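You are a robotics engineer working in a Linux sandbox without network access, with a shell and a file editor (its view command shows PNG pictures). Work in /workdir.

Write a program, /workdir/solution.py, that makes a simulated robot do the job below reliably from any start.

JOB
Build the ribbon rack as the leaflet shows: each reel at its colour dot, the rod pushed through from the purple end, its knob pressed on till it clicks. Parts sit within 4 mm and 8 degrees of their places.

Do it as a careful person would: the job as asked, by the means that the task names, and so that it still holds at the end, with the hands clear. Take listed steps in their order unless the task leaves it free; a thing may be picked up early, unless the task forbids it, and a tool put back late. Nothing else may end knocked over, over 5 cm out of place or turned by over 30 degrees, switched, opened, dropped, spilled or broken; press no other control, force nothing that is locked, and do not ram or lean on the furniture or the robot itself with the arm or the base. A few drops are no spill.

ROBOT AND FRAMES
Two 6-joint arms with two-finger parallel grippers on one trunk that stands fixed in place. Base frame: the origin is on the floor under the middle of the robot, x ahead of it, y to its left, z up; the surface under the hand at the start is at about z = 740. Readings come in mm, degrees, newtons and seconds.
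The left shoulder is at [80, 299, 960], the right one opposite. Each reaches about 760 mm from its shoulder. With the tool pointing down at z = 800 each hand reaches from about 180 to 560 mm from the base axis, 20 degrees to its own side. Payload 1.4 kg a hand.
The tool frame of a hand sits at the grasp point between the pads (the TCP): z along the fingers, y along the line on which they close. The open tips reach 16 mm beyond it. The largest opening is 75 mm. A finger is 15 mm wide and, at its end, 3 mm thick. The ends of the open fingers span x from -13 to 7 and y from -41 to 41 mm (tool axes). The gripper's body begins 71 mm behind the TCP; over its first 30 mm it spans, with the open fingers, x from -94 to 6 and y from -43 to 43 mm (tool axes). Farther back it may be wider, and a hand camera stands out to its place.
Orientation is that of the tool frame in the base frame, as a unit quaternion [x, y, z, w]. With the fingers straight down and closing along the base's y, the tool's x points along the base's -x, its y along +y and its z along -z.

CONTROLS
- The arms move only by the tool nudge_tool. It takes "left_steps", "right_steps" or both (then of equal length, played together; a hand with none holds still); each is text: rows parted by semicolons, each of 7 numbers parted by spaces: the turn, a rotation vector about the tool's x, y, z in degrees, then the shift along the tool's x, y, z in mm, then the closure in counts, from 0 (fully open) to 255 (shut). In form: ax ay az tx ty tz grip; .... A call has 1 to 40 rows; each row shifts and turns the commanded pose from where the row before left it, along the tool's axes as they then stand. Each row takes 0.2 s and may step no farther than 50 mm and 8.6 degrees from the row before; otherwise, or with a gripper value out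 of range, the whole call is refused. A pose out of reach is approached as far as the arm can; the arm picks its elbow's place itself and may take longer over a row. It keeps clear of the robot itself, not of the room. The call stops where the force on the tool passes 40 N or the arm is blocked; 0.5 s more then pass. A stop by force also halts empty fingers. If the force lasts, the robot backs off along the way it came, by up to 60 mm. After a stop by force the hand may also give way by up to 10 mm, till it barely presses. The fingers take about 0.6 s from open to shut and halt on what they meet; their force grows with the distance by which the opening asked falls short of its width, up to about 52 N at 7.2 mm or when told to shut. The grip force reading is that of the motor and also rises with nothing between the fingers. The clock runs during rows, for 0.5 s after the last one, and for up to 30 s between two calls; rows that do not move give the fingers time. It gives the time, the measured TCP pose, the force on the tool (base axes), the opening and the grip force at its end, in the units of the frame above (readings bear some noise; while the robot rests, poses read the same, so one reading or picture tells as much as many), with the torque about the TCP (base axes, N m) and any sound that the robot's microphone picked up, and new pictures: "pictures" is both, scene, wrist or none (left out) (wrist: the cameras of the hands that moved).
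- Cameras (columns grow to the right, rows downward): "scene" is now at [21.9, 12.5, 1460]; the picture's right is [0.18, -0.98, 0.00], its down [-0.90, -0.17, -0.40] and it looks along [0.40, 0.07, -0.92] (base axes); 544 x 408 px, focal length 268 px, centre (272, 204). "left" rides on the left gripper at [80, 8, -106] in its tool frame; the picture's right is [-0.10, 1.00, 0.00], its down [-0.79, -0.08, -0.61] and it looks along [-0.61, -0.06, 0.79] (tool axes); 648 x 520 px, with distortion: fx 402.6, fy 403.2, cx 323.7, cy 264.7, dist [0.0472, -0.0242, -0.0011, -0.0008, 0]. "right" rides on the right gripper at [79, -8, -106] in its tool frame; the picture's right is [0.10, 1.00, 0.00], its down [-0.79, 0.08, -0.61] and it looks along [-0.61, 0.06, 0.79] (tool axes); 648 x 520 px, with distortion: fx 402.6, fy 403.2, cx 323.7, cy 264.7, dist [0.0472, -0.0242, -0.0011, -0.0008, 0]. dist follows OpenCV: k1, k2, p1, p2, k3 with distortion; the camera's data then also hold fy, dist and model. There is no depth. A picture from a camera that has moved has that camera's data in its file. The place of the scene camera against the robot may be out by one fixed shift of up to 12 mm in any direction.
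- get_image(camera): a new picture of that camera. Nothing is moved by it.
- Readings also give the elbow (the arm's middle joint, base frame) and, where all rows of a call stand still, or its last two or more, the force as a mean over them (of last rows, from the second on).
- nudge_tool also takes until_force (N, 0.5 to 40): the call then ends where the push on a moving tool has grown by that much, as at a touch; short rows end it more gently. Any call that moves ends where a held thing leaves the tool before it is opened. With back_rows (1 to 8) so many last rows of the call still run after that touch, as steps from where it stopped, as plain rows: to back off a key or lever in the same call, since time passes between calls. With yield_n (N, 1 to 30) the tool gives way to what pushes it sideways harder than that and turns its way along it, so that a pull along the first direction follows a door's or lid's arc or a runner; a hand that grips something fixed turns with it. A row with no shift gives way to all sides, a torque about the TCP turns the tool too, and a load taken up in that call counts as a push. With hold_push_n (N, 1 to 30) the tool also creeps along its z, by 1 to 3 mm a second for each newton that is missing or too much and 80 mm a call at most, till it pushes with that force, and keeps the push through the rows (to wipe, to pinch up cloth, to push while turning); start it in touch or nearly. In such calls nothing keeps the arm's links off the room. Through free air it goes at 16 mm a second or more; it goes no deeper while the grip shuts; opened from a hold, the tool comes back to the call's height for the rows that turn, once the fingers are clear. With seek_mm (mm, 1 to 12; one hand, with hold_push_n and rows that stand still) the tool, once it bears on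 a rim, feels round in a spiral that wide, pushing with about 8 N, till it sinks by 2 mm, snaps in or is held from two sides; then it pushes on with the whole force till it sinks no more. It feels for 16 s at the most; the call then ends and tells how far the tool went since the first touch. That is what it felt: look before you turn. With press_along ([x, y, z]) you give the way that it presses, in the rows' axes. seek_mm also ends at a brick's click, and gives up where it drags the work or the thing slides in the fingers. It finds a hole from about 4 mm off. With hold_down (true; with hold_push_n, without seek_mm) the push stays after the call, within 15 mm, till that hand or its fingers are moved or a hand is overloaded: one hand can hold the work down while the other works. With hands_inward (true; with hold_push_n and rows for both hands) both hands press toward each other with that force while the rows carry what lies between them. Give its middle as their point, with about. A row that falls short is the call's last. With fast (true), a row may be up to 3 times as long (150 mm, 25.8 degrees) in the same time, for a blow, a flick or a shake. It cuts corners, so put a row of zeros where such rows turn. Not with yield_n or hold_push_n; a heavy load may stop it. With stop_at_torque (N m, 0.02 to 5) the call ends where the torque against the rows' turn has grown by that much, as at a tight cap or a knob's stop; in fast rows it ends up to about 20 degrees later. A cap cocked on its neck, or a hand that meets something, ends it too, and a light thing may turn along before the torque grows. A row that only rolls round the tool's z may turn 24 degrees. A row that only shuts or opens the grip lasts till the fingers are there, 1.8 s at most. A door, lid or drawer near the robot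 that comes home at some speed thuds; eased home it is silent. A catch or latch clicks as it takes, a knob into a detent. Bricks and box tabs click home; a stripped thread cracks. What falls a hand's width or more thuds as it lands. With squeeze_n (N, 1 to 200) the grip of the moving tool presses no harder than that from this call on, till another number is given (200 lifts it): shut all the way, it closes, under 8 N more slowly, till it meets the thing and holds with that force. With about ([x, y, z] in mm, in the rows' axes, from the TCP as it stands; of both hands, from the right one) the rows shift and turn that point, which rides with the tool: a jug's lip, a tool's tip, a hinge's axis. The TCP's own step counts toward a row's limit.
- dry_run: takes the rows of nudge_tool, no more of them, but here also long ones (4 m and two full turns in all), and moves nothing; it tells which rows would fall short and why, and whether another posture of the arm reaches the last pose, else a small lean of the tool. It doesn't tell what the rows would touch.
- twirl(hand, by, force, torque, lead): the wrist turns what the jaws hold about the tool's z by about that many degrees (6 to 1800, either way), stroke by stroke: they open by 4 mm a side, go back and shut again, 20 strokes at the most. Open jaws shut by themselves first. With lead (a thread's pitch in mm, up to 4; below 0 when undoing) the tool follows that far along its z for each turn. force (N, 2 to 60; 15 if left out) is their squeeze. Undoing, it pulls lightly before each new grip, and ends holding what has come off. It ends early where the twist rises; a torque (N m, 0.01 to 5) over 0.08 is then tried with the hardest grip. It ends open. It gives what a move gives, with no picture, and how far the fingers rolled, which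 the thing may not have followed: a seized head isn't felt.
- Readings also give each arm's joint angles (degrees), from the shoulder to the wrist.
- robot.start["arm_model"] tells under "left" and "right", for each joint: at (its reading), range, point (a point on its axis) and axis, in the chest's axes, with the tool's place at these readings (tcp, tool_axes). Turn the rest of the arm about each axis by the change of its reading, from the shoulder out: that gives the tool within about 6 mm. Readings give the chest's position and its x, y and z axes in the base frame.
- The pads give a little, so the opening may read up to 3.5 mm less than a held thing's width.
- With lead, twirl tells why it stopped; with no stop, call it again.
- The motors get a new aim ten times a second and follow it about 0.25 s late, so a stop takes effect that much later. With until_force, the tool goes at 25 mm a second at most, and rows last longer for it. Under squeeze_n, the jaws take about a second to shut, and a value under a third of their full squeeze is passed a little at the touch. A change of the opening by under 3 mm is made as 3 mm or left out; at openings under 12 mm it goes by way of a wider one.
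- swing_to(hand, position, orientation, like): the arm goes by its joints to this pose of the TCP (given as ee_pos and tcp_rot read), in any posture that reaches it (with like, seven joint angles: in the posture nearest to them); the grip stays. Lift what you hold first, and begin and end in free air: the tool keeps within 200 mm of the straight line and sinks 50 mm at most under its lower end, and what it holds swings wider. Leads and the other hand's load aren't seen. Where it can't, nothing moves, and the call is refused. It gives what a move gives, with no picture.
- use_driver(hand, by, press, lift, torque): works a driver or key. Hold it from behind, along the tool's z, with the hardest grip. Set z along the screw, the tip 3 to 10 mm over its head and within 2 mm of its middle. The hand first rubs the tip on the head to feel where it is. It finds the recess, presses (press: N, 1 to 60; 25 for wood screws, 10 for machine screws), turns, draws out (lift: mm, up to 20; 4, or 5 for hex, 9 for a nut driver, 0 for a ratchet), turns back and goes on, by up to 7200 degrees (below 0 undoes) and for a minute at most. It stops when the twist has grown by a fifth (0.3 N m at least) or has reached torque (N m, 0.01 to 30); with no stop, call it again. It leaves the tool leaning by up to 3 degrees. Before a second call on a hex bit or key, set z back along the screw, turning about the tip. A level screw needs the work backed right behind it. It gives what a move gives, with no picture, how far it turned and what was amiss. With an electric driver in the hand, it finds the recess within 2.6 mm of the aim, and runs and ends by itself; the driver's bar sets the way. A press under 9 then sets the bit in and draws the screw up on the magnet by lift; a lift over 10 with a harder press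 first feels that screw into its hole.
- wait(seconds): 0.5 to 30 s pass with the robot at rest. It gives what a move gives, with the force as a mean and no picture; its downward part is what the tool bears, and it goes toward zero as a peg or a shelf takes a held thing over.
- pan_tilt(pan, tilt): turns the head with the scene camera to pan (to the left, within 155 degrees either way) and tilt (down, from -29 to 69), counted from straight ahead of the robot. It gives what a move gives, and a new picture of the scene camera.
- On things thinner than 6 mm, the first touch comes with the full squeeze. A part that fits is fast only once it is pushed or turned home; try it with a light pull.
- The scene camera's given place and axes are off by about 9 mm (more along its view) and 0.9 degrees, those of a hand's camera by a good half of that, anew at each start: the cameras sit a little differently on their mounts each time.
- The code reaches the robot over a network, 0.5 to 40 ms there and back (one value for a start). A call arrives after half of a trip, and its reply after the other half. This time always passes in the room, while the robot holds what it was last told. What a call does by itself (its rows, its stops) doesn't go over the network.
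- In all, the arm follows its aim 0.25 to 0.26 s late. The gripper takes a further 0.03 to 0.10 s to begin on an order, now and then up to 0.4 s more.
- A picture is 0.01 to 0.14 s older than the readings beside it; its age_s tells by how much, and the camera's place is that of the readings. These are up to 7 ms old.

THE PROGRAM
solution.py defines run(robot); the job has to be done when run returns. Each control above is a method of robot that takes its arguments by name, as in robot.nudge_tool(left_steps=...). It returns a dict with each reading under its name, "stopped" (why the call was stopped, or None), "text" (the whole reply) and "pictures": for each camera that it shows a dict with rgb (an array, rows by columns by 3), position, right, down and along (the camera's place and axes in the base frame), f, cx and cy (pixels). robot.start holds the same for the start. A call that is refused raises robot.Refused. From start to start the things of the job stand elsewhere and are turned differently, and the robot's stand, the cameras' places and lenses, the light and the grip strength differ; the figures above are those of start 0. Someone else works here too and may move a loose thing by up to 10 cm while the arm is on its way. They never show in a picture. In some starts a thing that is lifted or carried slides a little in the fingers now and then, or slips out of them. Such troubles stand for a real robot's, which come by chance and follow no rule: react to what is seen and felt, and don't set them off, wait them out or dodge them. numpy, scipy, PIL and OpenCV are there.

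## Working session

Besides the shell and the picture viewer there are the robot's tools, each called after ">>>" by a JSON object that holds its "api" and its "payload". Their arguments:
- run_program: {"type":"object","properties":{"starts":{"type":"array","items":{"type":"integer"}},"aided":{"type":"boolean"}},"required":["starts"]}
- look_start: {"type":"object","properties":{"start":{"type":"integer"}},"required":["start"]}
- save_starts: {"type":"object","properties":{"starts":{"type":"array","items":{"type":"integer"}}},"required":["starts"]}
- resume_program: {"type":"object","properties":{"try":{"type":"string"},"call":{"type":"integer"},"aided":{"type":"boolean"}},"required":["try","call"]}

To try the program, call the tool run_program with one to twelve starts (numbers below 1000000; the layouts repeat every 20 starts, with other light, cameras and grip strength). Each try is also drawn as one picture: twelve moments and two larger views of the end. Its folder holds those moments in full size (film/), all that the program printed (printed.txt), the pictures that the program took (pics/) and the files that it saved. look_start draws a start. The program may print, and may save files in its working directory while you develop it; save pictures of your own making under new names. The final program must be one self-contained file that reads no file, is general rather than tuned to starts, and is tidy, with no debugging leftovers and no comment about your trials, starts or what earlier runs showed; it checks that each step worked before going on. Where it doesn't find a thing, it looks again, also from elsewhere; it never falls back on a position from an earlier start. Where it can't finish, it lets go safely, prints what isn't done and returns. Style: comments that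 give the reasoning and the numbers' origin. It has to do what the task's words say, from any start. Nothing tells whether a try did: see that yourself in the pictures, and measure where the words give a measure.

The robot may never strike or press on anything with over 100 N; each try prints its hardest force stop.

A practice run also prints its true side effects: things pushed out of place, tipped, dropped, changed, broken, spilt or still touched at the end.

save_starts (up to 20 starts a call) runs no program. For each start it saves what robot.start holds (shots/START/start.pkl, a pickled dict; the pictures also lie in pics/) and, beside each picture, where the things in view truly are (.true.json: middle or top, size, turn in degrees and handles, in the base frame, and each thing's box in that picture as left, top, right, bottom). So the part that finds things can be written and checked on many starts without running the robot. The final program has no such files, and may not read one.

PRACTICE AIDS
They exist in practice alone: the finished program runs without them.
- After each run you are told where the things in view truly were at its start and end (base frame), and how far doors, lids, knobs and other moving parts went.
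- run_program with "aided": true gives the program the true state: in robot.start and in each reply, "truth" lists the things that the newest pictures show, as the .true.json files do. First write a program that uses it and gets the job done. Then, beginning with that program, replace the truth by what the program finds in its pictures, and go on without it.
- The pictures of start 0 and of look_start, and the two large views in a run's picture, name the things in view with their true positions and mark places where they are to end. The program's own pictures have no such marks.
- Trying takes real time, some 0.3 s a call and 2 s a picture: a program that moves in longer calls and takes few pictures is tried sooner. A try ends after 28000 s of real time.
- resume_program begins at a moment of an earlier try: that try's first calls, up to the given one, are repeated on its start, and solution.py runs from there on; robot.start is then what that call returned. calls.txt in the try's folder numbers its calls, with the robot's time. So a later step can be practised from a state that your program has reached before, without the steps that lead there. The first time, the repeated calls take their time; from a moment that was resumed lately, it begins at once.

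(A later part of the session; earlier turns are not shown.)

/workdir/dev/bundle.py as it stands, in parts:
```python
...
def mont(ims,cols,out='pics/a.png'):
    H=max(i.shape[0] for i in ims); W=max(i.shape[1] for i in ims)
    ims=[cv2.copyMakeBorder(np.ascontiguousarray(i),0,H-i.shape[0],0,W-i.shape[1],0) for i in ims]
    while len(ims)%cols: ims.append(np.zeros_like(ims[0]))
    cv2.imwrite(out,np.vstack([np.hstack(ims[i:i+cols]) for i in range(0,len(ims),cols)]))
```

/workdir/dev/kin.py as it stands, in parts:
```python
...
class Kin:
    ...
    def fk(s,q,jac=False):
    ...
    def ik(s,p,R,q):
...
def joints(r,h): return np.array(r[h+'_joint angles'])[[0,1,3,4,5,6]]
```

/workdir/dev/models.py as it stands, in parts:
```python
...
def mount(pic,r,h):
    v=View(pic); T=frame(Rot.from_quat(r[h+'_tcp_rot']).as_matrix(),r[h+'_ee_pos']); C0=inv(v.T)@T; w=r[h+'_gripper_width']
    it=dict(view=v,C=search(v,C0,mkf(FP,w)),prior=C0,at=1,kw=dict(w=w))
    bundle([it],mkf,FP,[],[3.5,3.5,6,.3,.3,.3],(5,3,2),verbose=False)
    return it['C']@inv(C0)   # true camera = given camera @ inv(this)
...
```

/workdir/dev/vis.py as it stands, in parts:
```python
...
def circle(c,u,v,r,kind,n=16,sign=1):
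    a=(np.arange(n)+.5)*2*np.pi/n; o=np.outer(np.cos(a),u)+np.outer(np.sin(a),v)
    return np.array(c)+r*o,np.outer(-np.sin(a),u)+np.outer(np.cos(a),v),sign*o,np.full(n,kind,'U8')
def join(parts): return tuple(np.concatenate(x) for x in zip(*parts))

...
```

View /workdir/pics/a.png

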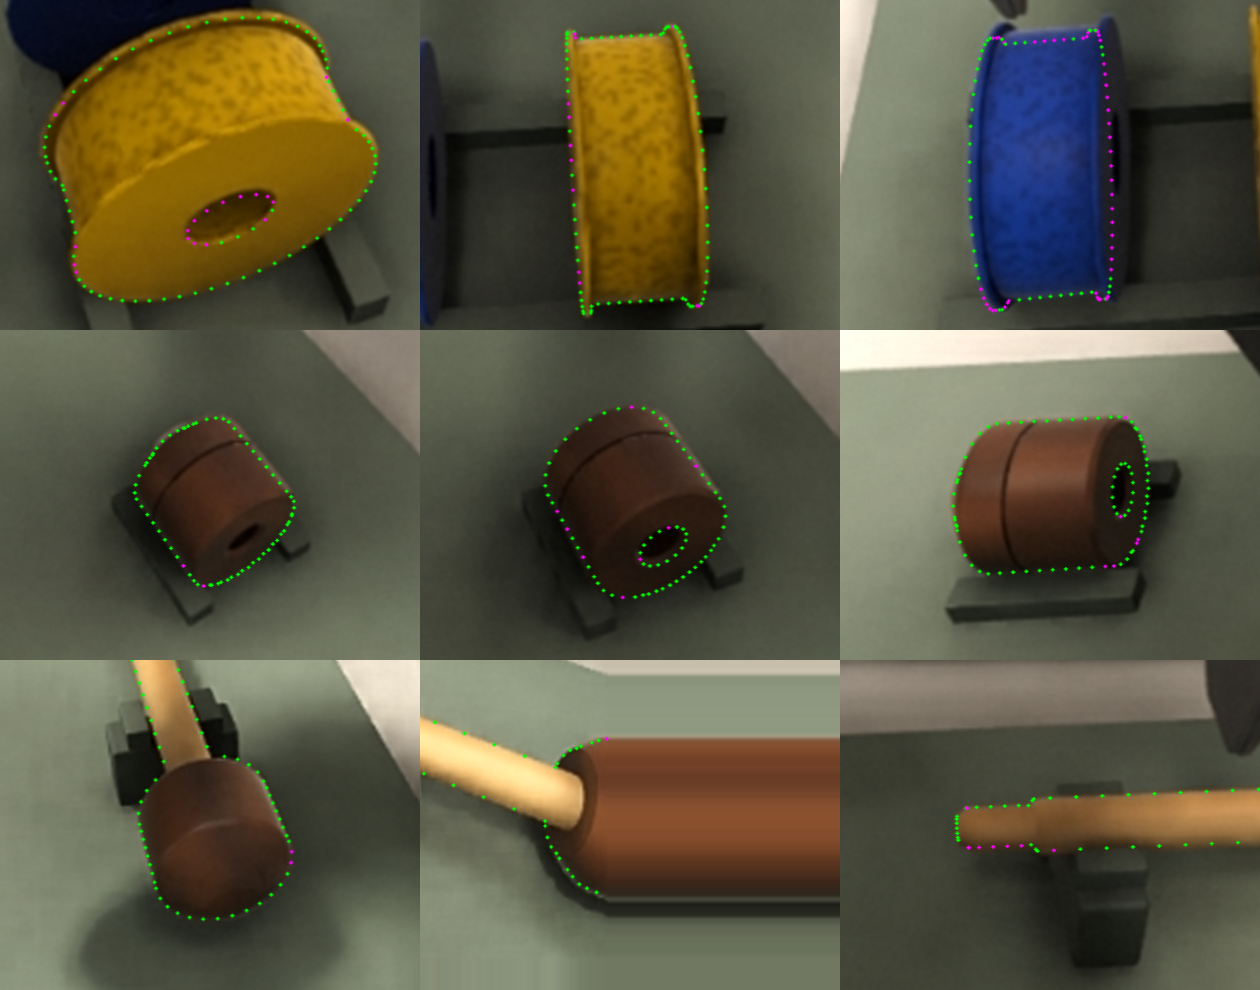

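```bash
cd /workdir
cat > dev/t14.py <<'EOF'
import pickle,sys,time; sys.path.insert(0,'dev')
from kin import *; from vis import *; from basic import pose
np.set_printoptions(suppress=True,linewidth=200,precision=2)
for s in (0,1,3):
  B,st,log=pickle.load(open(f'runs/006_start{s}/log.pkl','rb'))
  for h in ('right','left'):
    K=Kin(st,h); L=[l for l in log if l[1]==h]; rows=[]
    for a,b in zip(L,L[1:]):
        q=joints(b[4],h); qc=K.ik(b[2],b[3],q); rv=Rot.from_matrix(b[3].T@a[3]).as_rotvec()
        qp=K.ik(b[2]+.1*(a[2]-b[2]),b[3]@Rot.from_rotvec(.1*rv).as_matrix(),q)
        p,R,J=K.fk(q,True); A=J[3:].T; hand=p+R@[-43,0,-110]; th=-(J[2]*180/np.pi+np.cross(A,hand-p)[:,2])/300
        rows.append((qc-q,qc-qp,th))
    lag,dq,th=[np.array(x) for x in zip(*rows)]; o=[]
    for j in range(6):
        A=np.c_[np.ones(len(lag)),np.tanh(dq[:,j]/.2)]; x=np.linalg.lstsq(A,lag[:,j],rcond=None)[0]
        o.append('%5.2f %5.2f (%.2f)'%(*x,(A@x-lag[:,j]).std()))
    print(s,h[0],' | '.join(o))
EOF
python3 dev/t14.py
```

```text
0 r -0.12  0.32 (0.16) |  0.02  0.60 (0.39) |  0.01  0.56 (0.47) | -0.25  0.48 (0.32) |  0.06  0.47 (0.15) | -0.07  0.46 (0.16)
0 l  0.02  0.26 (0.21) |  0.14  0.61 (0.31) |  0.00  0.58 (0.36) | -0.05  0.33 (0.17) |  0.02  0.42 (0.15) | -0.01  0.46 (0.23)
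1 r -0.02  0.30 (0.17) |  0.14  1.00 (0.24) | -0.32  0.81 (0.45) |  0.03  0.49 (0.31) | -0.03  0.35 (0.18) | -0.04  0.33 (0.14)
1 l -0.00  0.25 (0.12) | -0.05  0.68 (0.35) | -0.12  0.58 (0.44) |  0.12  0.37 (0.29) |  0.15  0.40 (0.16) |  0.03  0.36 (0.21)
3 r -0.05  0.31 (0.12) | -0.04  0.88 (0.29) | -0.17  0.71 (0.37) |  0.01  0.54 (0.32) | -0.10  0.43 (0.19) | -0.03  0.41 (0.13)
3 l  0.07  0.23 (0.07) | -0.14  0.77 (0.46) | -0.11  0.76 (0.50) |  0.13  0.50 (0.37) |  0.14  0.42 (0.15) | -0.00  0.38 (0.14)
```

```bash
cd /workdir && cat > dev/core.py <<'EOF'
import cv2
import numpy as np
from scipy.optimize import least_squares
from scipy.spatial.transform import Rotation

X, Y, Z = np.eye(3)


# ---------------------------------------------------------------- geometry
# Poses are 4 x 4 matrices; lengths are in mm and angles in degrees.

def frame(R=None, p=(0, 0, 0)):
    T = np.eye(4)
    if R is not None:
        T[:3, :3] = R
    T[:3, 3] = p
    return T


def shift(*p):
    return frame(None, np.ravel(p))


def turn(v):
    return frame(Rotation.from_rotvec(np.radians(v)).as_matrix())


def twist(x):
    return shift(x[:3]) @ turn(x[3:])


def inv(T):
    return frame(T[:3, :3].T, -T[:3, :3].T @ T[:3, 3])


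def apply(T, P):
    return np.asarray(P, float) @ T[:3, :3].T + T[:3, 3]


def angles(T):
    return np.degrees(Rotation.from_matrix(T[:3, :3]).as_rotvec())


def six(T):
    return np.r_[T[:3, 3], angles(T)]


def gap(A, B):
    """Shift and turn, in the outer frame's axes, that take pose B to pose A."""
    return np.r_[A[:3, 3] - B[:3, 3], angles(A @ inv(B))]


def norm(v):
    return np.linalg.norm(v, axis=-1)


def unit(v):
    v = np.asarray(v, float)
    return v / np.maximum(norm(v), 1e-9)[..., None]


def ramp(x, zero, one):
    return np.clip((x - zero) / (one - zero), 0, 1)


def between(A, B, s):
    return frame((A @ turn(s * angles(inv(A) @ B)))[:3, :3], (1 - s) * A[:3, 3] + s * B[:3, 3])


def hand_down(yaw=0., lean=0., pitch=0.):
    """Fingers down with the camera towards the robot; then leant away from the camera,
    turned about the vertical, and pitched so that the fingers point forward."""
    return turn(-pitch * Y) @ turn(yaw * Z) @ turn(-lean * Y) @ turn(180 * Y)


# ---------------------------------------------------------------- pictures

class View:
    """One picture, its lens and the camera's pose."""

    def __init__(self, picture):
        self.rgb = np.asarray(picture['rgb'], np.float32)
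        self.f = np.array([picture['f'], picture.get('fy', picture['f'])], float)
        self.c = np.array([picture['cx'], picture['cy']], float)
        self.dist = np.array(picture.get('dist', np.zeros(5)), float)
        axes = np.array([picture['right'], picture['down'], picture['along']], float).T
        self.pose = frame(Rotation.from_matrix(axes).as_matrix(), picture['position'])
        self.free = np.ones(self.rgb.shape[:2], np.uint8)   # 0 where the hand hides the view

    def project(self, T, P):
        """Pixels of the points P of a thing that has the pose T."""
        P = apply(inv(self.pose) @ T, P)
        xy = np.clip(P[..., :2] / np.maximum(P[..., 2:], 1), -1.6, 1.6)
        x, y = xy[..., 0], xy[..., 1]
        k1, k2, p1, p2, k3 = self.dist
        r = x * x + y * y
        g = 1 + r * (k1 + r * (k2 + r * k3))
        return self.c + self.f * np.stack([x * g + 2 * p1 * x * y + p2 * (r + 2 * x * x),
                                           y * g + 2 * p2 * x * y + p1 * (r + 2 * y * y)], -1)

    def rays(self, uv):
        lens = np.array([[self.f[0], 0, self.c[0]], [0, self.f[1], self.c[1]], [0, 0, 1]])
        xy = cv2.undistortPoints(np.asarray(uv, float).reshape(-1, 1, 2), lens, self.dist)[:, 0]
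        return unit(np.c_[xy, np.ones(len(xy))]) @ self.pose[:3, :3].T

    def at_height(self, uv, z):
        d = self.rays(uv)
        return self.pose[:3, 3] + d * (z - self.pose[2, 3]) / np.minimum(d[:, 2:], -.02)

    def eye(self, T):
        return apply(inv(T), self.pose[:3, 3])

    def sample(self, uv):
        uv = np.asarray(uv, np.float32)
        return cv2.remap(self.rgb, uv[..., 0], uv[..., 1], cv2.INTER_LINEAR,
                         borderMode=cv2.BORDER_REPLICATE)

    def shows(self, uv):
        h, w = self.free.shape
        u, v = np.round(uv[..., 0]).astype(int), np.round(uv[..., 1]).astype(int)
        inside = (u > 3) & (u < w - 4) & (v > 3) & (v < h - 4)
        return inside & (self.free[v.clip(0, h - 1), u.clip(0, w - 1)] > 0)


# Ratios of the colour channels hardly change with shade; the 8 keeps dark noise down.

def redness(c):
    return np.log((c[..., 0] + 8) / (c[..., 1] + 8))


def yellowness(c):
    return np.log((c[..., 1] + 8) / (c[..., 2] + 8))


def light(c):
    return np.log(c.mean(-1) + 8)


def warmth(c):
    return redness(c) + .5 * yellowness(c)


def chroma(c):
    return np.hypot(redness(c), yellowness(c))


def hue_step(a, b):
    return np.hypot(redness(a) - redness(b), yellowness(a) - yellowness(b))


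# How well the colours inside (i) and outside (o) suit an edge of each kind, from 0 to 1.
WOOD, SLOT, DOT, REEL, FINGER, HOLE = range(6)
SUITS = {
    WOOD: lambda i, o: ramp(warmth(i) - warmth(o), .04, .2),
    SLOT: lambda i, o: ramp(light(o) - light(i), .03, .25) * ramp(warmth(i), .2, .35),
    DOT: lambda i, o: ramp(hue_step(i, o), .1, .25) * ramp(light(i) - light(o), -1.2, -.9),
    REEL: lambda i, o: ramp(chroma(i), .25, .45) * ramp(hue_step(i, o), .15, .35),
    FINGER: lambda i, o: (ramp(chroma(i), .35, .2) * ramp(light(i), 5.1, 4.8)
                          * ramp(abs(light(o) - light(i)) + 2 * hue_step(i, o), .05, .4)),
    HOLE: lambda i, o: ramp(abs(light(o) - light(i)) + hue_step(i, o), .03, .2),
}


def suits(kind, inner, outer):
    out = np.zeros(inner.shape[:-1])
    for k in np.unique(kind):
        out[kind == k] = SUITS[k](inner[kind == k], outer[kind == k])
    return out


def outline_in(view, T, shape):
    """The shape's edge points, their pixels, their outward normals there, and their kinds."""
    P, along, outward, kind = shape(view.eye(T))
    uv = view.project(T, P)
    n = unit((view.project(T, P + .2 * along) - uv)[:, ::-1] * [1, -1])
    n *= np.where(np.sum(n * (view.project(T, P + .2 * outward) - uv), 1) < 0, -1, 1)[:, None]
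    return P, uv, n, kind


def find_edges(view, T, shape, reach):
    """Looks across the expected outline, reach pixels either way, for the best edge."""
    P, uv, n, kind = outline_in(view, T, shape)
    s = np.arange(-reach - 3, reach + 3.01, .5)
    across = uv[:, None] + s[:, None] * n[:, None]
    along = (n[:, ::-1] * [1, -1])[:, None]
    strip = np.mean([view.sample(across + k * along) for k in range(-2, 3)], 0)
    slope = norm(strip[:, 2:] - strip[:, :-2])[:, 4:-4]
    before, here, after = slope[:, :-2], slope[:, 1:-1], slope[:, 2:]
    m, s = here.shape[1], s[6:-6]
    inner = (strip[:, :m] + strip[:, 2:m + 2]) / 2
    outer = (strip[:, 10:m + 10] + strip[:, 12:m + 12]) / 2
    score = ((here >= before) & (here > after)) * suits(kind, inner, outer)
    score *= np.sqrt(ramp(here / (inner + outer + 1).mean(-1), .015, .15))
    score *= 1 - .5 * (s / reach) ** 2
    best = np.arange(len(uv)), score.argmax(1)
    a, b, c = before[best], here[best], after[best]
    offset = s[best[1]] + np.clip(.25 * (a - c) / np.minimum(a - 2 * b + c, -1e-6), -.5, .5)
    seen = view.shows(uv)
    return P[seen], (uv + offset[:, None] * n)[seen], n[seen], score[best][seen]


class Fit:
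    """Fits a shape's pose to its edges in one or more views.

    spread is how far the pose may lie from prior (3 x mm, 3 x degrees, in the thing's axes);
    it settles what the views leave open. Afterwards count is the number of outline points that
    lie on an edge, share their part of all that should show, and error the uncertainty left."""

    def __init__(self, views, T, shape, spread, reaches=(8, 5, 3, 2), prior=None):
        prior, spread = T if prior is None else prior, np.array(spread, float)
        for reach in reaches:
            edges = [find_edges(view, T, shape, reach) for view in views]
            score = np.concatenate([e[3] for e in edges])

            def misses(T):
                return np.concatenate([np.sum((view.project(T, P) - uv) * n, 1)
                                       for view, (P, uv, n, _) in zip(views, edges)])

            for i in range(3):
                miss = misses(T)
                J = np.array([misses(T @ step) - miss for step in SMALL_STEPS]).T / .01
                w = score / (1 + (miss / max(.6, reach / (1.5 + i))) ** 2) ** 2 / (1 + reach / 4) ** 2
                H = J.T @ (J * w[:, None]) + np.diag(spread ** -2)
                pull = J.T @ (w * miss) + six(inv(prior) @ T) / spread ** 2
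                T = T @ twist(-np.linalg.solve(H, pull))
        self.pose = T
        self.count = int(np.sum((abs(misses(T)) < 1) & (score > .15)))
        self.share = self.count / max(1, len(score))
        self.error = np.sqrt(np.diag(np.linalg.inv(H)))


SMALL_STEPS = [twist(x) for x in .01 * np.eye(6)]


def best_shift(view, T, shape, span, step):
    """The pose on a grid of shifts (camera axes) whose outline suits the picture best."""
    P, _, n, kind = outline_in(view, T, shape)
    grid = np.stack(np.meshgrid(*[np.arange(-a, a + .01, b) for a, b in zip(span, step)]), -1)
    grid = grid.reshape(-1, 3) @ view.pose[:3, :3].T
    uv = view.project(np.eye(4), apply(T, P)[:, None] + grid)
    score = suits(kind, view.sample(uv - 2.5 * n[:, None]), view.sample(uv + 2.5 * n[:, None]))
    return shift(grid[(score * view.shows(uv)).sum(0).argmax()]) @ T


# ---------------------------------------------------------------- shapes
# A shape maps the eye's place to outline points, their directions, outward sides and kinds.

def line(a, b, outward, kind, step=2.5, trim=1.):
    a, b = np.array(a, float), np.array(b, float)
    length = norm(b - a) - 2 * trim
    n = max(1, round(length / step))
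    P = a + np.outer(trim + (np.arange(n) + .5) * length / n, unit(b - a))
    return P, np.tile(unit(b - a), (n, 1)), np.tile(outward, (n, 1)), np.full(n, kind)


def arc(centre, r, kind, n=16, start=0., end=2 * np.pi, up=Z):
    a = start + (np.arange(n) + .5) * (end - start) / n
    outward = np.outer(np.cos(a), X) + np.outer(np.sin(a), up)
    along = np.outer(-np.sin(a), X) + np.outer(np.cos(a), up)
    return centre + r * outward, along, outward, np.full(n, kind)


def join(pieces):
    return tuple(np.concatenate(column) for column in zip(*pieces))


BASE_HEIGHT = 17.5
BOARD_Z = 748.
PITCH = 31.1
AXIS_X, AXIS_Z = 4., 28.
SLOT_Y = (80.65, 46.65, 15.55, -15.55, -46.65, -80.65)
SLOT_WIDTH = (12.8, 6.8, 6.8, 6.8, 6.8, 12.8)
DOT_X = -33.5
DOT_Y = {'red': 2 * PITCH, 'yellow': PITCH, 'green': 0., 'blue': -PITCH, 'purple': -2 * PITCH}


def base_shape(eye):
    corners = np.array([[44, 100, 0], [44, -100, 0], [-44, -100, 0], [-44, 100, 0.]])
    pieces = []
    for a, b in zip(corners, np.roll(corners, -1, 0)):
        outward = unit(a + b)
        down = Z * ((eye - a) @ outward > 0)   # a side that shows ends at its lower edge
        pieces.append(line(a - BASE_HEIGHT * down, b - BASE_HEIGHT * down, outward - down, WOOD, 5))
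    for y, width in zip(SLOT_Y, SLOT_WIDTH):
        for s in (1, -1):
            side, end = y + s * width / 2, AXIS_X + s * 15.5
            pieces.append(line([AXIS_X - 15.5, side, 0], [AXIS_X + 15.5, side, 0], s * Y, SLOT, 3))
            pieces.append(line([end, y - width / 2, 0], [end, y + width / 2, 0], s * X, SLOT, 2))
    return join(pieces + [arc(np.array([DOT_X, y, 0]), 6.9, DOT, up=Y) for y in DOT_Y.values()])


def finger_shape(opening):
    pieces = []
    for s in (1, -1):
        def at(x, y, z):
            return x, s * (opening / 2 + y), z
        pieces += [line(at(6.5, 2.73, 13.95), at(6.5, 7.32, -12.1), s * Y, FINGER, 2),
                   line(at(6.5, 7.32, -12.1), at(6.5, 21.03, -45), s * Y, FINGER, 2),
                   line(at(-6.49, 0, 13.26), at(-17.21, 0, 1.44), -s * Y, FINGER, 2),
                   line(at(-17.21, 0, 1.44), at(-45.45, 1.88, -30), -s * Y, FINGER, 3),
                   line(at(6.5, .7, 14.71), at(6.5, 2.3, 14.71), Z, FINGER, .4, 0)]
    return lambda eye: join(pieces)


def hand_hulls(opening):
    """Convex pieces of the gripper in the tool frame."""
    finger = np.array([[6.5, 0, 14.7], [6.5, 2.7, 14.7], [-6.5, 0, 13.3], [-17.2, 0, 1.4],
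                       [6.5, 7.3, -12.1], [6.5, 0, -12.1], [-29, .8, -12.1], [-29, 7.3, -12.1]])
    root = np.array([[6.5, 26, -56], [6.5, 26, -72], [6.5, 1.9, -72], [-80, 3, -72], [-45.4, 1.9, -30]])
    hulls = [(h + [0, opening / 2, 0]) * [1, s, 1]
             for s in (1, -1) for h in (finger, np.r_[finger[4:], root])]
    return hulls + [np.array([[x, y, z] for x in (6.5, -94) for y in (-60, 60) for z in (-66, -101)])]


def plate_shape(thickness, hole, tab):
    centre = 27.5 * Z
    side = np.array([23, 0, 0]) - centre
    a = np.arctan2(side[2], side[0]) + np.arccos(12.5 / norm(side))
    pieces = [arc(centre, 12.5, WOOD, 14, a, np.pi - a), line([-14, 0, -tab], [14, 0, -tab], -Z, WOOD)]
    for s in (1, -1):
        outward = np.array([s * np.cos(a), 0, np.sin(a)])
        pieces += [line([23 * s, 0, 0], centre + 12.5 * outward, outward, WOOD, 2),
                   line([23 * s, 0, 0], [15 * s, 0, 0], -Z, WOOD, 2)]
        if tab:
            pieces.append(line([15 * s, 0, -2], [15 * s, 0, -tab + 1], s * X, WOOD, 2))
    P, along, outward, kind = join(pieces)

    def shape(eye):
        rim_shows = np.sum((eye - P) * outward, 1) > 0
        out = []
        for s in (1, -1):
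            on = rim_shows != (s * eye[1] > thickness / 2)
            out.append((P[on] + s * thickness / 2 * Y, along[on], outward[on] + s * Y, kind[on]))
            if s * eye[1] > .5 * norm(eye):
                out.append(arc(AXIS_Z * Z + s * thickness / 2 * Y, hole, HOLE))
        return join(out)
    return shape


def lathe_shape(profile, kind, holes=()):
    """A thing turned about its y axis; profile lists (y, radius)."""
    ys, radii = np.array(profile, float).T
    depth = np.arange(-60, 60, .8)[:, None]

    def shape(eye):
        away, azimuth = np.hypot(eye[0], eye[2]), np.arctan2(eye[2], eye[0])
        pieces = [arc(y * Y, r, kind, int(12 + 1.5 * r), azimuth, azimuth + 2 * np.pi)
                  for y, r in profile]
        for (y0, r0), (y1, r1) in zip(profile, profile[1:]):
            if y1 - y0 > 2:
                half = np.arccos(np.clip((r0 + (r1 - r0) / (y1 - y0) * (eye[1] - y0)) / away, -1, 1))
                for a in (azimuth + half, azimuth - half):
                    o = np.array([np.cos(a), 0, np.sin(a)])
                    pieces.append(line(r0 * o + y0 * Y, r1 * o + y1 * Y, o, kind, 2 + (y1 - y0) / 80, .5))
        P, along, _, kinds = join(pieces)
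        ray = unit(P - eye)
        n = unit(np.cross(ray, along))

        def hits(aside):
            Q = (P + aside * n)[:, None] + depth * ray[:, None]
            return (np.hypot(Q[..., 0], Q[..., 2]) < np.interp(Q[..., 1], ys, radii, 0, 0)).any(1)

        # An outline point has the thing on one side of its line of sight and air on the other.
        plus, minus = hits(-.4) & ~hits(.12), hits(.4) & ~hits(-.12)
        on = plus | minus
        out = [(P[on], along[on], np.where(plus[:, None], n, -n)[on], kinds[on])]
        return join(out + [arc(y * Y, r, HOLE) for y, r in holes
                           if (eye[1] - y) * np.sign(y) > .35 * norm(eye)])
    return shape


REEL_PROFILE = [(-11, 27), (-9.7, 27), (-9.69, 25.5), (9.69, 25.5), (9.7, 27), (11, 27)]
KNOB_PROFILE = [(-11, 10.2), (-10.4, 11), (7.6, 11), (11, 5.2)]
ROD_PROFILE = [(-104, 4.5), (-100.4, 10.8), (-86, 10.8), (-82.5, 7.8), (-82.49, 4), (92, 4),
               (92.8, 3), (102.6, 3), (104, 1.9)]


# ---------------------------------------------------------------- arms

class Trouble(Exception):
    """A step could not be done."""


JOINTS = [0, 1, 3, 4, 5, 6]      # the third of the seven readings is no joint
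ELBOW = 2
# How far each joint trails its aim before it moves: friction against the soft servo.
LAG = np.array([.28, .75, .65, .45, .42, .4])


class Arm:
    """An arm that is told true poses. Its joint readings are out by fixed offsets and its frame
    by a fixed shift; calibrate() finds both, and the camera's true place on the hand."""

    def __init__(self, cell, side):
        self.cell, self.robot, self.side = cell, cell.robot, side
        self.sign = 1 if side == 'left' else -1
        start = cell.reading
        model = start['arm_model'][side]
        chest = frame(np.array(start['chest axes'], float).T, start['chest position'])
        self.zero = np.array(model['at'], float)[JOINTS]
        self.limits = np.array(model['range'], float)[JOINTS]
        self.points = apply(chest, np.array(model['point'])[JOINTS])
        self.axes = unit(np.array(model['axis'])[JOINTS] @ chest[:3, :3].T)
        self.tool = chest @ frame(Rotation.from_matrix(np.array(model['tool_axes']).T).as_matrix(),
                                  model['tcp'])
        self.offsets, self.moved = np.zeros(6), np.zeros(3)
        self.mount = np.eye(4)
        self.aim = self.q()
        self.closure = 0

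    def read(self, name):
        return np.array(self.cell.reading[f'{self.side}_{name}'], float)

    def chain(self, q):
        """Tool pose and Jacobian (per degree) at the joint angles q."""
        T, axes, points = np.eye(4), np.zeros((6, 3)), np.zeros((6, 3))
        for i in range(6):
            axes[i], points[i] = T[:3, :3] @ self.axes[i], apply(T, self.points[i])
            R = cv2.Rodrigues(self.axes[i] * np.radians(q[i] - self.zero[i]))[0]
            T = T @ frame(R, self.points[i] - R @ self.points[i])
        T = T @ self.tool
        return T, np.vstack([np.radians(np.cross(axes, T[:3, 3] - points)).T, axes.T])

    def unchain(self, T, q):
        """Joint angles near q for a tool pose, and by how much they miss it."""
        for _ in range(40):
            now, J = self.chain(q)
            miss = gap(T, now)
            if norm(miss) < .005:
                break
            step = np.linalg.solve(J.T @ J + 1e-3 * np.eye(6), J.T @ miss)
            q = q + step * min(1, 20 / abs(step).max())
        return q, norm(miss)

    def read_pose(self):
        return frame(Rotation.from_quat(self.read('tcp_rot')).as_matrix(), self.read('ee_pos'))

    def q(self):
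        """The joint angles, taken from the pose reading, which is the finer one."""
        return self.unchain(self.read_pose(), self.read('joint angles')[JOINTS])[0]

    def pose(self, q=None):
        return shift(self.moved) @ self.chain((self.q() if q is None else q) + self.offsets)[0]

    def solve(self, T, q):
        q, miss = self.unchain(shift(-self.moved) @ T, q + self.offsets)
        return q - self.offsets, miss

    def room(self, T):
        """Degrees left to the nearest joint stop at T; below 0 if T is out of reach.
        A nearly straight elbow counts as a stop, as the arm can't steer there."""
        ahead = T[:3, 3] - self.points[0]
        heading = np.degrees(np.arctan2(ahead[1], ahead[0])) * self.axes[0, 2]
        q, miss = self.solve(T, np.array([heading, 45, 75, 55, 90, 0]))
        q[5] = (q[5] + 180) % 360 - 180
        if miss > .1:
            return -90
        return min((q - self.limits[:, 0]).min(), (self.limits[:, 1] - q).min(), q[ELBOW] - 22)

    def rows(self, aims):
        """The rows of nudge_tool that lead through these joint aims."""
        out, last = [], self.chain(self.aim)[0]
        for aim in aims:
            T = self.chain(aim)[0]
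            step = six(inv(last) @ T)
            out.append(' '.join(f'{v:.4f}' for v in (*step[3:], *step[:3])) + f' {self.closure}')
            last, self.aim = T, aim
        return '; '.join(out)

    def send(self, aims, **options):
        """Plays the aims; False if the arm was stopped or fell short."""
        for i in range(0, len(aims), 40):
            steps = {f'{self.side}_steps': self.rows(aims[i:i + 40])}
            reply = self.cell.note(self.robot.nudge_tool(**steps, pictures='none', **options))
            if reply['stopped'] or 'out of reach' in reply['text']:
                self.aim = self.q()
                return False
        return True

    def lead(self, targets):
        """Aims for the joint angles given: each joint's aim runs ahead by its friction lag."""
        q = self.q()
        lag, aims = np.clip(self.aim - q, -2.5 * LAG, 2.5 * LAG), []
        for target in targets:
            way = np.sign(target - q) * (abs(target - q) > .06)
            lag = np.where((way != 0) & (way * lag < .85 * LAG), .85 * way * LAG, lag)
            q = np.where(way != 0, target, q)
            aims.append(target + lag)
        return aims

    def plan(self, poses, step, start=None):
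        """Joint angles along straight lines through the poses, step mm apart."""
        q = self.q() if start is None else start
        last, targets = self.pose(q), []
        for T in poses:
            way = gap(T, last)
            n = int(np.ceil(max(norm(way[:3]) / step, norm(way[3:]) / min(6, step / 2), 1)))
            for i in range(n):
                q, miss = self.solve(between(last, T, (i + 1) / n), q)
                if miss > .1 or (q < self.limits[:, 0]).any() or (q > self.limits[:, 1]).any():
                    raise Trouble(f'the {self.side} arm does not reach there')
                targets.append(q)
            last = T
        return targets

    def move(self, *poses, step=30., **options):
        return self.send(self.lead(self.plan(poses, step)), **options)

    def settle(self, T, point=(0, 0, 0), within=(.5, .5, .8), tries=6):
        """Corrects till the tool's point is where T has it. The elbow sticks and then jumps,
        so the last millimetres are left to the other joints, at the cost of a slight lean."""
        at = shift(point)
        for _ in range(tries):
            q = self.q()
            miss = gap(T @ at, self.pose(q) @ at)
            if (abs(miss[:3]) < within).all() and norm(miss[3:]) < .8:
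                break
            J = np.array([gap(self.pose(q + d) @ at, self.pose(q) @ at) for d in .1 * np.eye(6)]).T / .1
            w = np.r_[1 / np.array(within), 1.5, 1.5, 1.5]
            stiff = np.array([.3, .8, .3 if norm(miss[:3]) > 4 or norm(miss[3:]) > 1 else 30, .3, .3, .3])
            A = J * w[:, None]
            self.send(self.lead([q + np.linalg.solve(A.T @ A + np.diag(stiff ** 2), A.T @ (w * miss))]))

    def set_opening(self, opening, **options):
        self.closure = int(round(255 * (1 - opening / 75)))
        self.send([self.aim] * 2, **options)

    def look(self):
        picture = self.cell.note(self.robot.get_image(camera=self.side))['pictures'][self.side]
        return self.own(View(picture))

    def own(self, view):
        """Gives a picture of this hand's camera its true pose, and masks the hand in it."""
        tool = self.pose()
        view.pose = tool @ self.mount
        for hull in hand_hulls(float(self.read('gripper_width'))):
            corners = cv2.convexHull(np.round(view.project(tool, hull)).astype(np.int32))
            cv2.fillConvexPoly(view.free, corners, 0)
        return view

    def find_mount(self, picture):
        """The camera's true place on the hand, from the outline of the open fingers."""
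        view, shape = View(picture), finger_shape(float(self.read('gripper_width')))
        tool = self.read_pose()
        guess = best_shift(view, tool, shape, (13, 13, 15), (.8, .8, 1.5))
        fit = Fit([view], guess, shape, (5, 5, 5, .3, .3, .3), (5, 3, 2))
        self.mount = inv(fit.pose) @ view.pose
        return fit.share

    def viewpoint(self, target, aspect, distance, below=23.):
        """The tool pose of the given aspect whose camera has the target at that distance,
        below degrees from the fingers' direction. Under 30 degrees it is clear of the fingers."""
        ray = np.array([-np.sin(np.radians(below)), 0, np.cos(np.radians(below))])
        return shift(target - apply(aspect, self.mount[:3, 3] + distance * ray)) @ aspect


def dot_blobs(view):
    rgb = cv2.GaussianBlur(view.rgb, (0, 0), .8)
    a, b = redness(rgb), yellowness(rgb)
    masks = {'red': (a > .6) & (b < .3) & (rgb[..., 0] > 70), 'green': (a < -.25) & (b > .15),
             'blue': (b < -.3) & (a < 0), 'purple': (b < -.3) & (a > .15)}
    for colour, mask in masks.items():
        n, _, stats, middles = cv2.connectedComponentsWithStats(mask.astype(np.uint8))
        for i in range(1, n):
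            if stats[i, cv2.CC_STAT_AREA] > 20:
                yield colour, middles[i], stats[i, cv2.CC_STAT_AREA]


def base_from_dots(view):
    dots = []
    for colour, uv, area in dot_blobs(view):
        p, du, dv = view.at_height(uv + np.array([[0, 0], [1, 0], [0, 1]]), BOARD_Z + BASE_HEIGHT)
        if 50 < area * abs(np.cross(du - p, dv - p)[2]) < 300:     # a dot covers 150 mm2
            dots.append((DOT_Y[colour], uv, p))
    row = []
    for y1, _, p1 in dots:
        for y2, _, p2 in dots:
            if y2 < y1 and abs(norm(p1 - p2) / (y1 - y2) - 1) < .25:
                way = (p1 - p2) / (y1 - y2)
                on = [d for d in dots if norm(p2 + way * (d[0] - y2) - d[2]) < 6]
                if len(on) > len(row):
                    row, T = on, frame(np.array([np.cross(unit(way), Z), unit(way), Z]).T, p2 - way * y2)
    if not row:
        return None
    T = T @ shift(-DOT_X * X)
    P, uv = [[DOT_X, d[0], 0] for d in row], [d[1] for d in row]
    x = least_squares(lambda x: np.r_[(view.project(T @ twist(x), P) - uv).ravel(),
                                      x / [15, 15, 15, 2, 2, 5]], np.zeros(6), loss='soft_l1').x
    return T @ twist(x)


class Cell:
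    def __init__(self, robot):
        self.robot, self.reading = robot, dict(robot.start)
        self.left, self.right = Arm(self, 'left'), Arm(self, 'right')
        self.base = None

    def note(self, reply):
        self.reading.update(reply)
        return reply

    def calibrate(self, arm):
        sights = []
        for yaw, lean, y, distance in ((10, 15, 0, 330), (-15, 25, 30, 250), (45, 5, -30, 300),
                                       (85, 20, 0, 280), (30, 30, 20, 240), (0, 5, -40, 230)):
            poses = [arm.viewpoint(apply(self.base, [0, arm.sign * -y, 0]),
                                   hand_down(-arm.sign * yaw, lean, pitch), distance)
                     for pitch in (0, 10, 20)]
            poses = [T for T in poses if arm.room(T) > 8 and T[2, 3] > 830]
            if not poses:
                continue
            arm.move(poses[0])
            view = arm.look()
            guess = base_from_dots(view)
            if guess is None:
                continue
            fit = Fit([view], guess, base_shape, (20, 20, 20, 5, 5, 5), (20, 12, 6, 3, 2))
            if fit.share < .6 or fit.count < 150:
                continue
            sights.append((arm.q(), self.base @ inv(fit.pose) @ arm.pose()))

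            def misses(x):
                out = [gap(shift(x[6:]) @ arm.chain(q + x[:6])[0], T) / [.8, .8, .8, .2, .2, .2]
                       for q, T in sights]
                return np.r_[np.ravel(out), x[:6] / 2.5, x[6:] / 15]
            x = least_squares(misses, np.zeros(9)).x
            arm.offsets, arm.moved = x[:6], x[6:]
        return len(sights), abs(misses(x)[:-9]).max()
EOF
cat > dev/wrap.py <<'EOF'

# ======================================================== dev logging (not part of the program)
import pickle as _pk, time as _tm, traceback as _tb
np.set_printoptions(suppress=True, linewidth=220, precision=2)
_LOG = open('log.txt', 'w'); _VIEWS = []; _N = [0]
def log(*a): print(f'[{_N[0]}]', *a, file=_LOG, flush=True)
class _Robot:
    def __init__(s, r): s._r = r; s.start = r.start; s.Refused = r.Refused; s.truth = r.start.get('truth')
    def __getattr__(s, k):
        f = getattr(s._r, k)
        def g(**kw):
            _N[0] += 1
            r = f(**kw)
            if r.get('truth'): s.truth = r['truth']
            extra = [l for l in r.get('text', '').split('\n') if l and not l.startswith(('time', 'left_', 'right_', 'chest', 'head pan', 'left joints allow', 'right joints allow'))]
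            if extra or r.get('stopped'): log('  >>', k, r.get('stopped'), '|'.join(extra)[:400])
            return r
        return g
_V0 = View.__init__
def _vinit(s, pic):
    _V0(s, pic); s.n = _N[0]; s.pic = {k: v for k, v in pic.items() if k != 'rgb'}; s.marks = []; _VIEWS.append(s)
View.__init__ = _vinit
_F0 = Fit.__init__
def _finit(s, views, T, shape, *a, **k):
    _F0(s, views, T, shape, *a, **k)
    for v in views:
        P, e, n, w = find_edges(v, s.pose, shape, 2) if len(shape(v.eye(s.pose))[0]) else ([],) * 4
        if len(P):
            uv = v.project(s.pose, P); v.marks.append((uv, (abs(np.sum((uv - e) * n, 1)) < 1) & (w > .15), s.pose, v.pose.copy()))
Fit.__init__ = _finit
_run = run
def run(robot):
    try: _run(_Robot(robot))
    except Exception: log(_tb.format_exc()); print(_tb.format_exc()[-600:])
    finally:
        _pk.dump([dict(n=v.n, pic=v.pic, rgb=cv2.imencode('.png', v.rgb.astype(np.uint8))[1], pose=v.pose, free=cv2.imencode('.png', v.free)[1], marks=v.marks) for v in _VIEWS], open('views.pkl', 'wb'))
EOF
cat > dev/v.py <<'EOF'
#!/usr/bin/env python3
"""v.py run cols scale n[:x0,y0,x1,y1] ...   montage of logged views with fitted outlines -> pics/a.png"""
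import sys,pickle,cv2,numpy as np
sys.path.insert(0,'/workdir/dev')
from bundle import mont
V=pickle.load(open(f'/workdir/runs/{sys.argv[1]}/views.pkl','rb'))
if len(sys.argv)<3: print([v['n'] for v in V]); sys.exit()
cols,sc=int(sys.argv[2]),float(sys.argv[3]); ims=[]
for a in sys.argv[4:]:
    n,*c=a.split(':'); raw=n.endswith('r'); n=n.rstrip('r'); v=min(V[::-1],key=lambda v:abs(v['n']-int(n))) if n[0]!='i' else V[int(n[1:])]
    im=cv2.imdecode(v['rgb'],1)[...,::-1]; fr=cv2.imdecode(v['free'],0)
    im=cv2.resize((255*(im/255.)**.8).astype(np.uint8),None,fx=sc,fy=sc,interpolation=cv2.INTER_CUBIC if sc>1 else cv2.INTER_AREA)
    if not raw:
        cv2.drawContours(im,[(c_*sc).astype(np.int32) for c_ in cv2.findContours(1-fr,cv2.RETR_LIST,cv2.CHAIN_APPROX_SIMPLE)[0]],-1,(255,200,0),1)
        for uv,good,*_ in v['marks'][-8:]:
            for p,g in zip(uv,good): cv2.circle(im,tuple(np.round(((p+.5)*sc-.5)*16).astype(int)),16,(0,255,0) if g else (255,0,255),-1,cv2.LINE_AA,4)
    if 'dist' in v['pic']: im=im[::-1,::-1]
    if c: x0,y0,x1,y1=[int(int(x)*sc) for x in c[0].split(',')]; im=im[y0:y1,x0:x1]
    im=np.ascontiguousarray(im); cv2.putText(im,str(v['n']),(3,18),0,.6,(0,255,255),2); ims.append(im)
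mont(ims,cols,'/workdir/pics/a.png')
EOF
chmod +x dev/v.py
cat > dev/exp1.py <<'EOF'
def truth(robot,name): return [np.array(t['centre']) for t in robot.start['truth'] if t['name']==name]
def see_base(cell,view):
    """moves the view so that the base is where the cell has it"""
    g=base_from_dots(view)
    fits=[Fit([view],T,base_shape,(5,5,5,1,1,1),(10,5,3,2),prior=cell.base) for T in (cell.base,g) if T is not None]
    fit=max(fits,key=lambda f:f.count)
    log('  base',six(inv(cell.base)@fit.pose),fit.count,round(fit.share,2),fit.error)
    fix=cell.base@inv(fit.pose); view.pose=fix@view.pose
    return fix
def setup(robot):
    cell=Cell(robot); L,R=cell.left,cell.right
    b=truth(robot,'end plate')[0]; cell.base=shift(b[0]+81,b[1]+255,765.5)
    for arm in (L,R): log('mount',arm.find_mount(robot.start['pictures'][arm.side]),six(arm.mount))
    for arm,other in ((L,R),(R,L)):
        other.move(shift(280,330*other.sign,930)@hand_down())
        log('cal',cell.calibrate(arm),arm.offsets,arm.moved)
    return cell,L,R
def run(robot):
    cell,L,R=setup(robot)
    B=cell.base
    for slot,(x,y),thick in ((5,(19,-305),12),(4,(19,-205),6),(3,(19,-255),6)):
        hole=4.6 if thick==12 else 5.6
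        T=shift(B[0,3]+x,B[1,3]+y,764); shape=plate_shape(thick,hole,0); pitch=20
        grasp=shift(0,0,32)@hand_down(pitch=pitch)
        R.move(shift(0,0,70)@T@grasp); R.set_opening(40)
        views=[]
        for d in ((0,25,45),(0,0,30)):
            R.move(shift(d)@T@grasp); v=R.look(); views.append(v)
            f=Fit([v],best_shift(v,T,shape,(8,8,0),(.7,.7,1)),shape,(4,4,2,.5,.5,2),prior=T); log('plate',six(f.pose),f.count,f.share,f.error)
        T=f.pose
        R.move(T@grasp,step=10); R.settle(T@grasp); log('at grasp',gap(T@grasp,R.pose()))
        R.set_opening(0); log('width',R.read('gripper_width'),R.read('grasp_force'),gap(T@grasp,R.pose()))
        held=inv(R.pose())@T
        R.move(shift(0,0,25)@R.pose(),step=5); R.move(shift(0,0,70)@T@grasp)
        spot=B@shift(-20,-75,45)
        R.move(shift(0,0,20)@spot@grasp,spot@grasp)
        L.move(L.viewpoint(spot[:3,3],hand_down(-85,15),320,38))
        vs=[R.look(),L.look()]; fix=see_base(cell,vs[0]); see_base(cell,vs[1]); shape=plate_shape(thick,hole,14)
        f=Fit(vs,fix@R.pose()@held,shape,(3,1,3,1,3,1)); new=inv(fix@R.pose())@f.pose
        log('held',six(inv(held)@new),'in tool',six(new),f.count,f.share,f.error); held=new
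        L.move(shift(0,100,0)@L.pose())
        goal=B@shift(AXIS_X,SLOT_Y[slot],14+4); tip=apply(held,[0,0,-14])
        R.move(shift(0,0,35)@goal@inv(held),shift(0,0,6)@goal@inv(held),step=15)
        for i in range(2):
            fix=see_base(cell,R.look()); W=inv(fix)@goal@inv(held)
            R.settle(W,tip); log('hover',six(inv(goal)@fix@R.pose()@held@shift(0,0,-14))+[0,0,14,0,0,0])
        rel=lambda: six(inv(B@shift(AXIS_X,SLOT_Y[slot],0))@fix@R.pose()@held@shift(0,0,-14))
        for dz in (3,6,9,12):
            R.move(shift(0,0,-dz)@W,step=3); log('down',dz,rel(),R.read('wrist_force'))
        if rel()[2]>-4:
            ok=R.send([R.aim]*3,hold_push_n=8,seek_mm=4,press_along=list((R.pose()[:3,:3].T@-Z).round(3))); log('seek',ok,rel(),R.read('wrist_force'))
        else:
            R.move(shift(0,0,-22)@W,step=3); log('down',rel(),R.read('wrist_force'))
        R.look(); L.look()
        R.set_opening(thick+12); log('open',rel())
        R.move(shift(0,0,70)@R.pose(),step=10); see_base(cell,R.look())
    log(robot.dry_run(right_steps='0 0 0 0 0 0 0')['text'])
EOF
cat dev/core.py dev/exp1.py dev/wrap.py > solution.py
```

```text
(no output)
```

>>> {"api": "run_program", "payload": {"starts": [1], "aided": true}}

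```text
start 1: the program ran to its end; ended at 173 s after 156 calls; force stops 0; side effects: none; picture: runs/007_start1/film.png
truly, at the start (base frame, mm): rack divider middle [328.0, -120.0, 777.0], turned -90.0 degrees; end plate middle [328.0, -170.0, 777.0], turned -90.0 degrees; rack divider middle [328.0, -220.0, 777.0], turned -90.0 degrees; rack divider middle [428.0, -170.0, 777.0], turned -90.0 degrees; end plate middle [428.0, -220.0, 777.0], turned -90.0 degrees; ribbon reel middle [338.0, 315.0, 776.0], turned 179.0 degrees; ribbon reel middle [443.0, 315.0, 776.0], turned 178.0 degrees; ribbon reel middle [338.0, 365.0, 776.0], turned 179.0 degrees; ribbon reel middle [443.0, 365.0, 776.0], turned 178.0 degrees; ribbon reel middle [338.0, 265.0, 776.0], turned 178.0 degrees; rack rod middle [543.0, 57.0, 766.0], turned 0.0 degrees; end knob middle [543.0, 243.0, 759.0], turned -93.0 degrees; rack base middle [409.0, 85.0, 761.0], turned -90.0 degrees; ribbon project board middle [423.0, 70.0, 753.0], turned -90.0 degrees
truly, at the end (base frame, mm): rack divider middle [328.0, -120.0, 777.0], turned -90.0 degrees; end plate middle [328.0, -170.0, 777.0], turned -90.0 degrees; rack divider middle [328.0, -220.0, 777.0], turned -90.0 degrees; rack divider middle [419.0, 78.0, 780.0], turned -91.0 degrees; rack divider middle [430.0, 70.0, 792.0], turned -75.0 degrees; end plate middle [418.0, 43.0, 780.0], turned -90.0 degrees; ribbon reel middle [338.0, 315.0, 776.0], turned 180.0 degrees; ribbon reel middle [443.0, 315.0, 776.0], turned 180.0 degrees; ribbon reel middle [338.0, 365.0, 776.0], turned 180.0 degrees; ribbon reel middle [338.0, 265.0, 776.0], turned 180.0 degrees; rack rod middle [543.0, 57.0, 766.0], turned 0.0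 degrees; end knob middle [543.0, 243.0, 759.0], turned -93.0 degrees; rack base middle [415.0, 124.0, 761.0], turned -91.0 degrees; ribbon project board middle [423.0, 70.0, 753.0], turned -90.0 degrees; leaflet middle [742.0, 126.0, 873.0], turned -81.0 degrees
```

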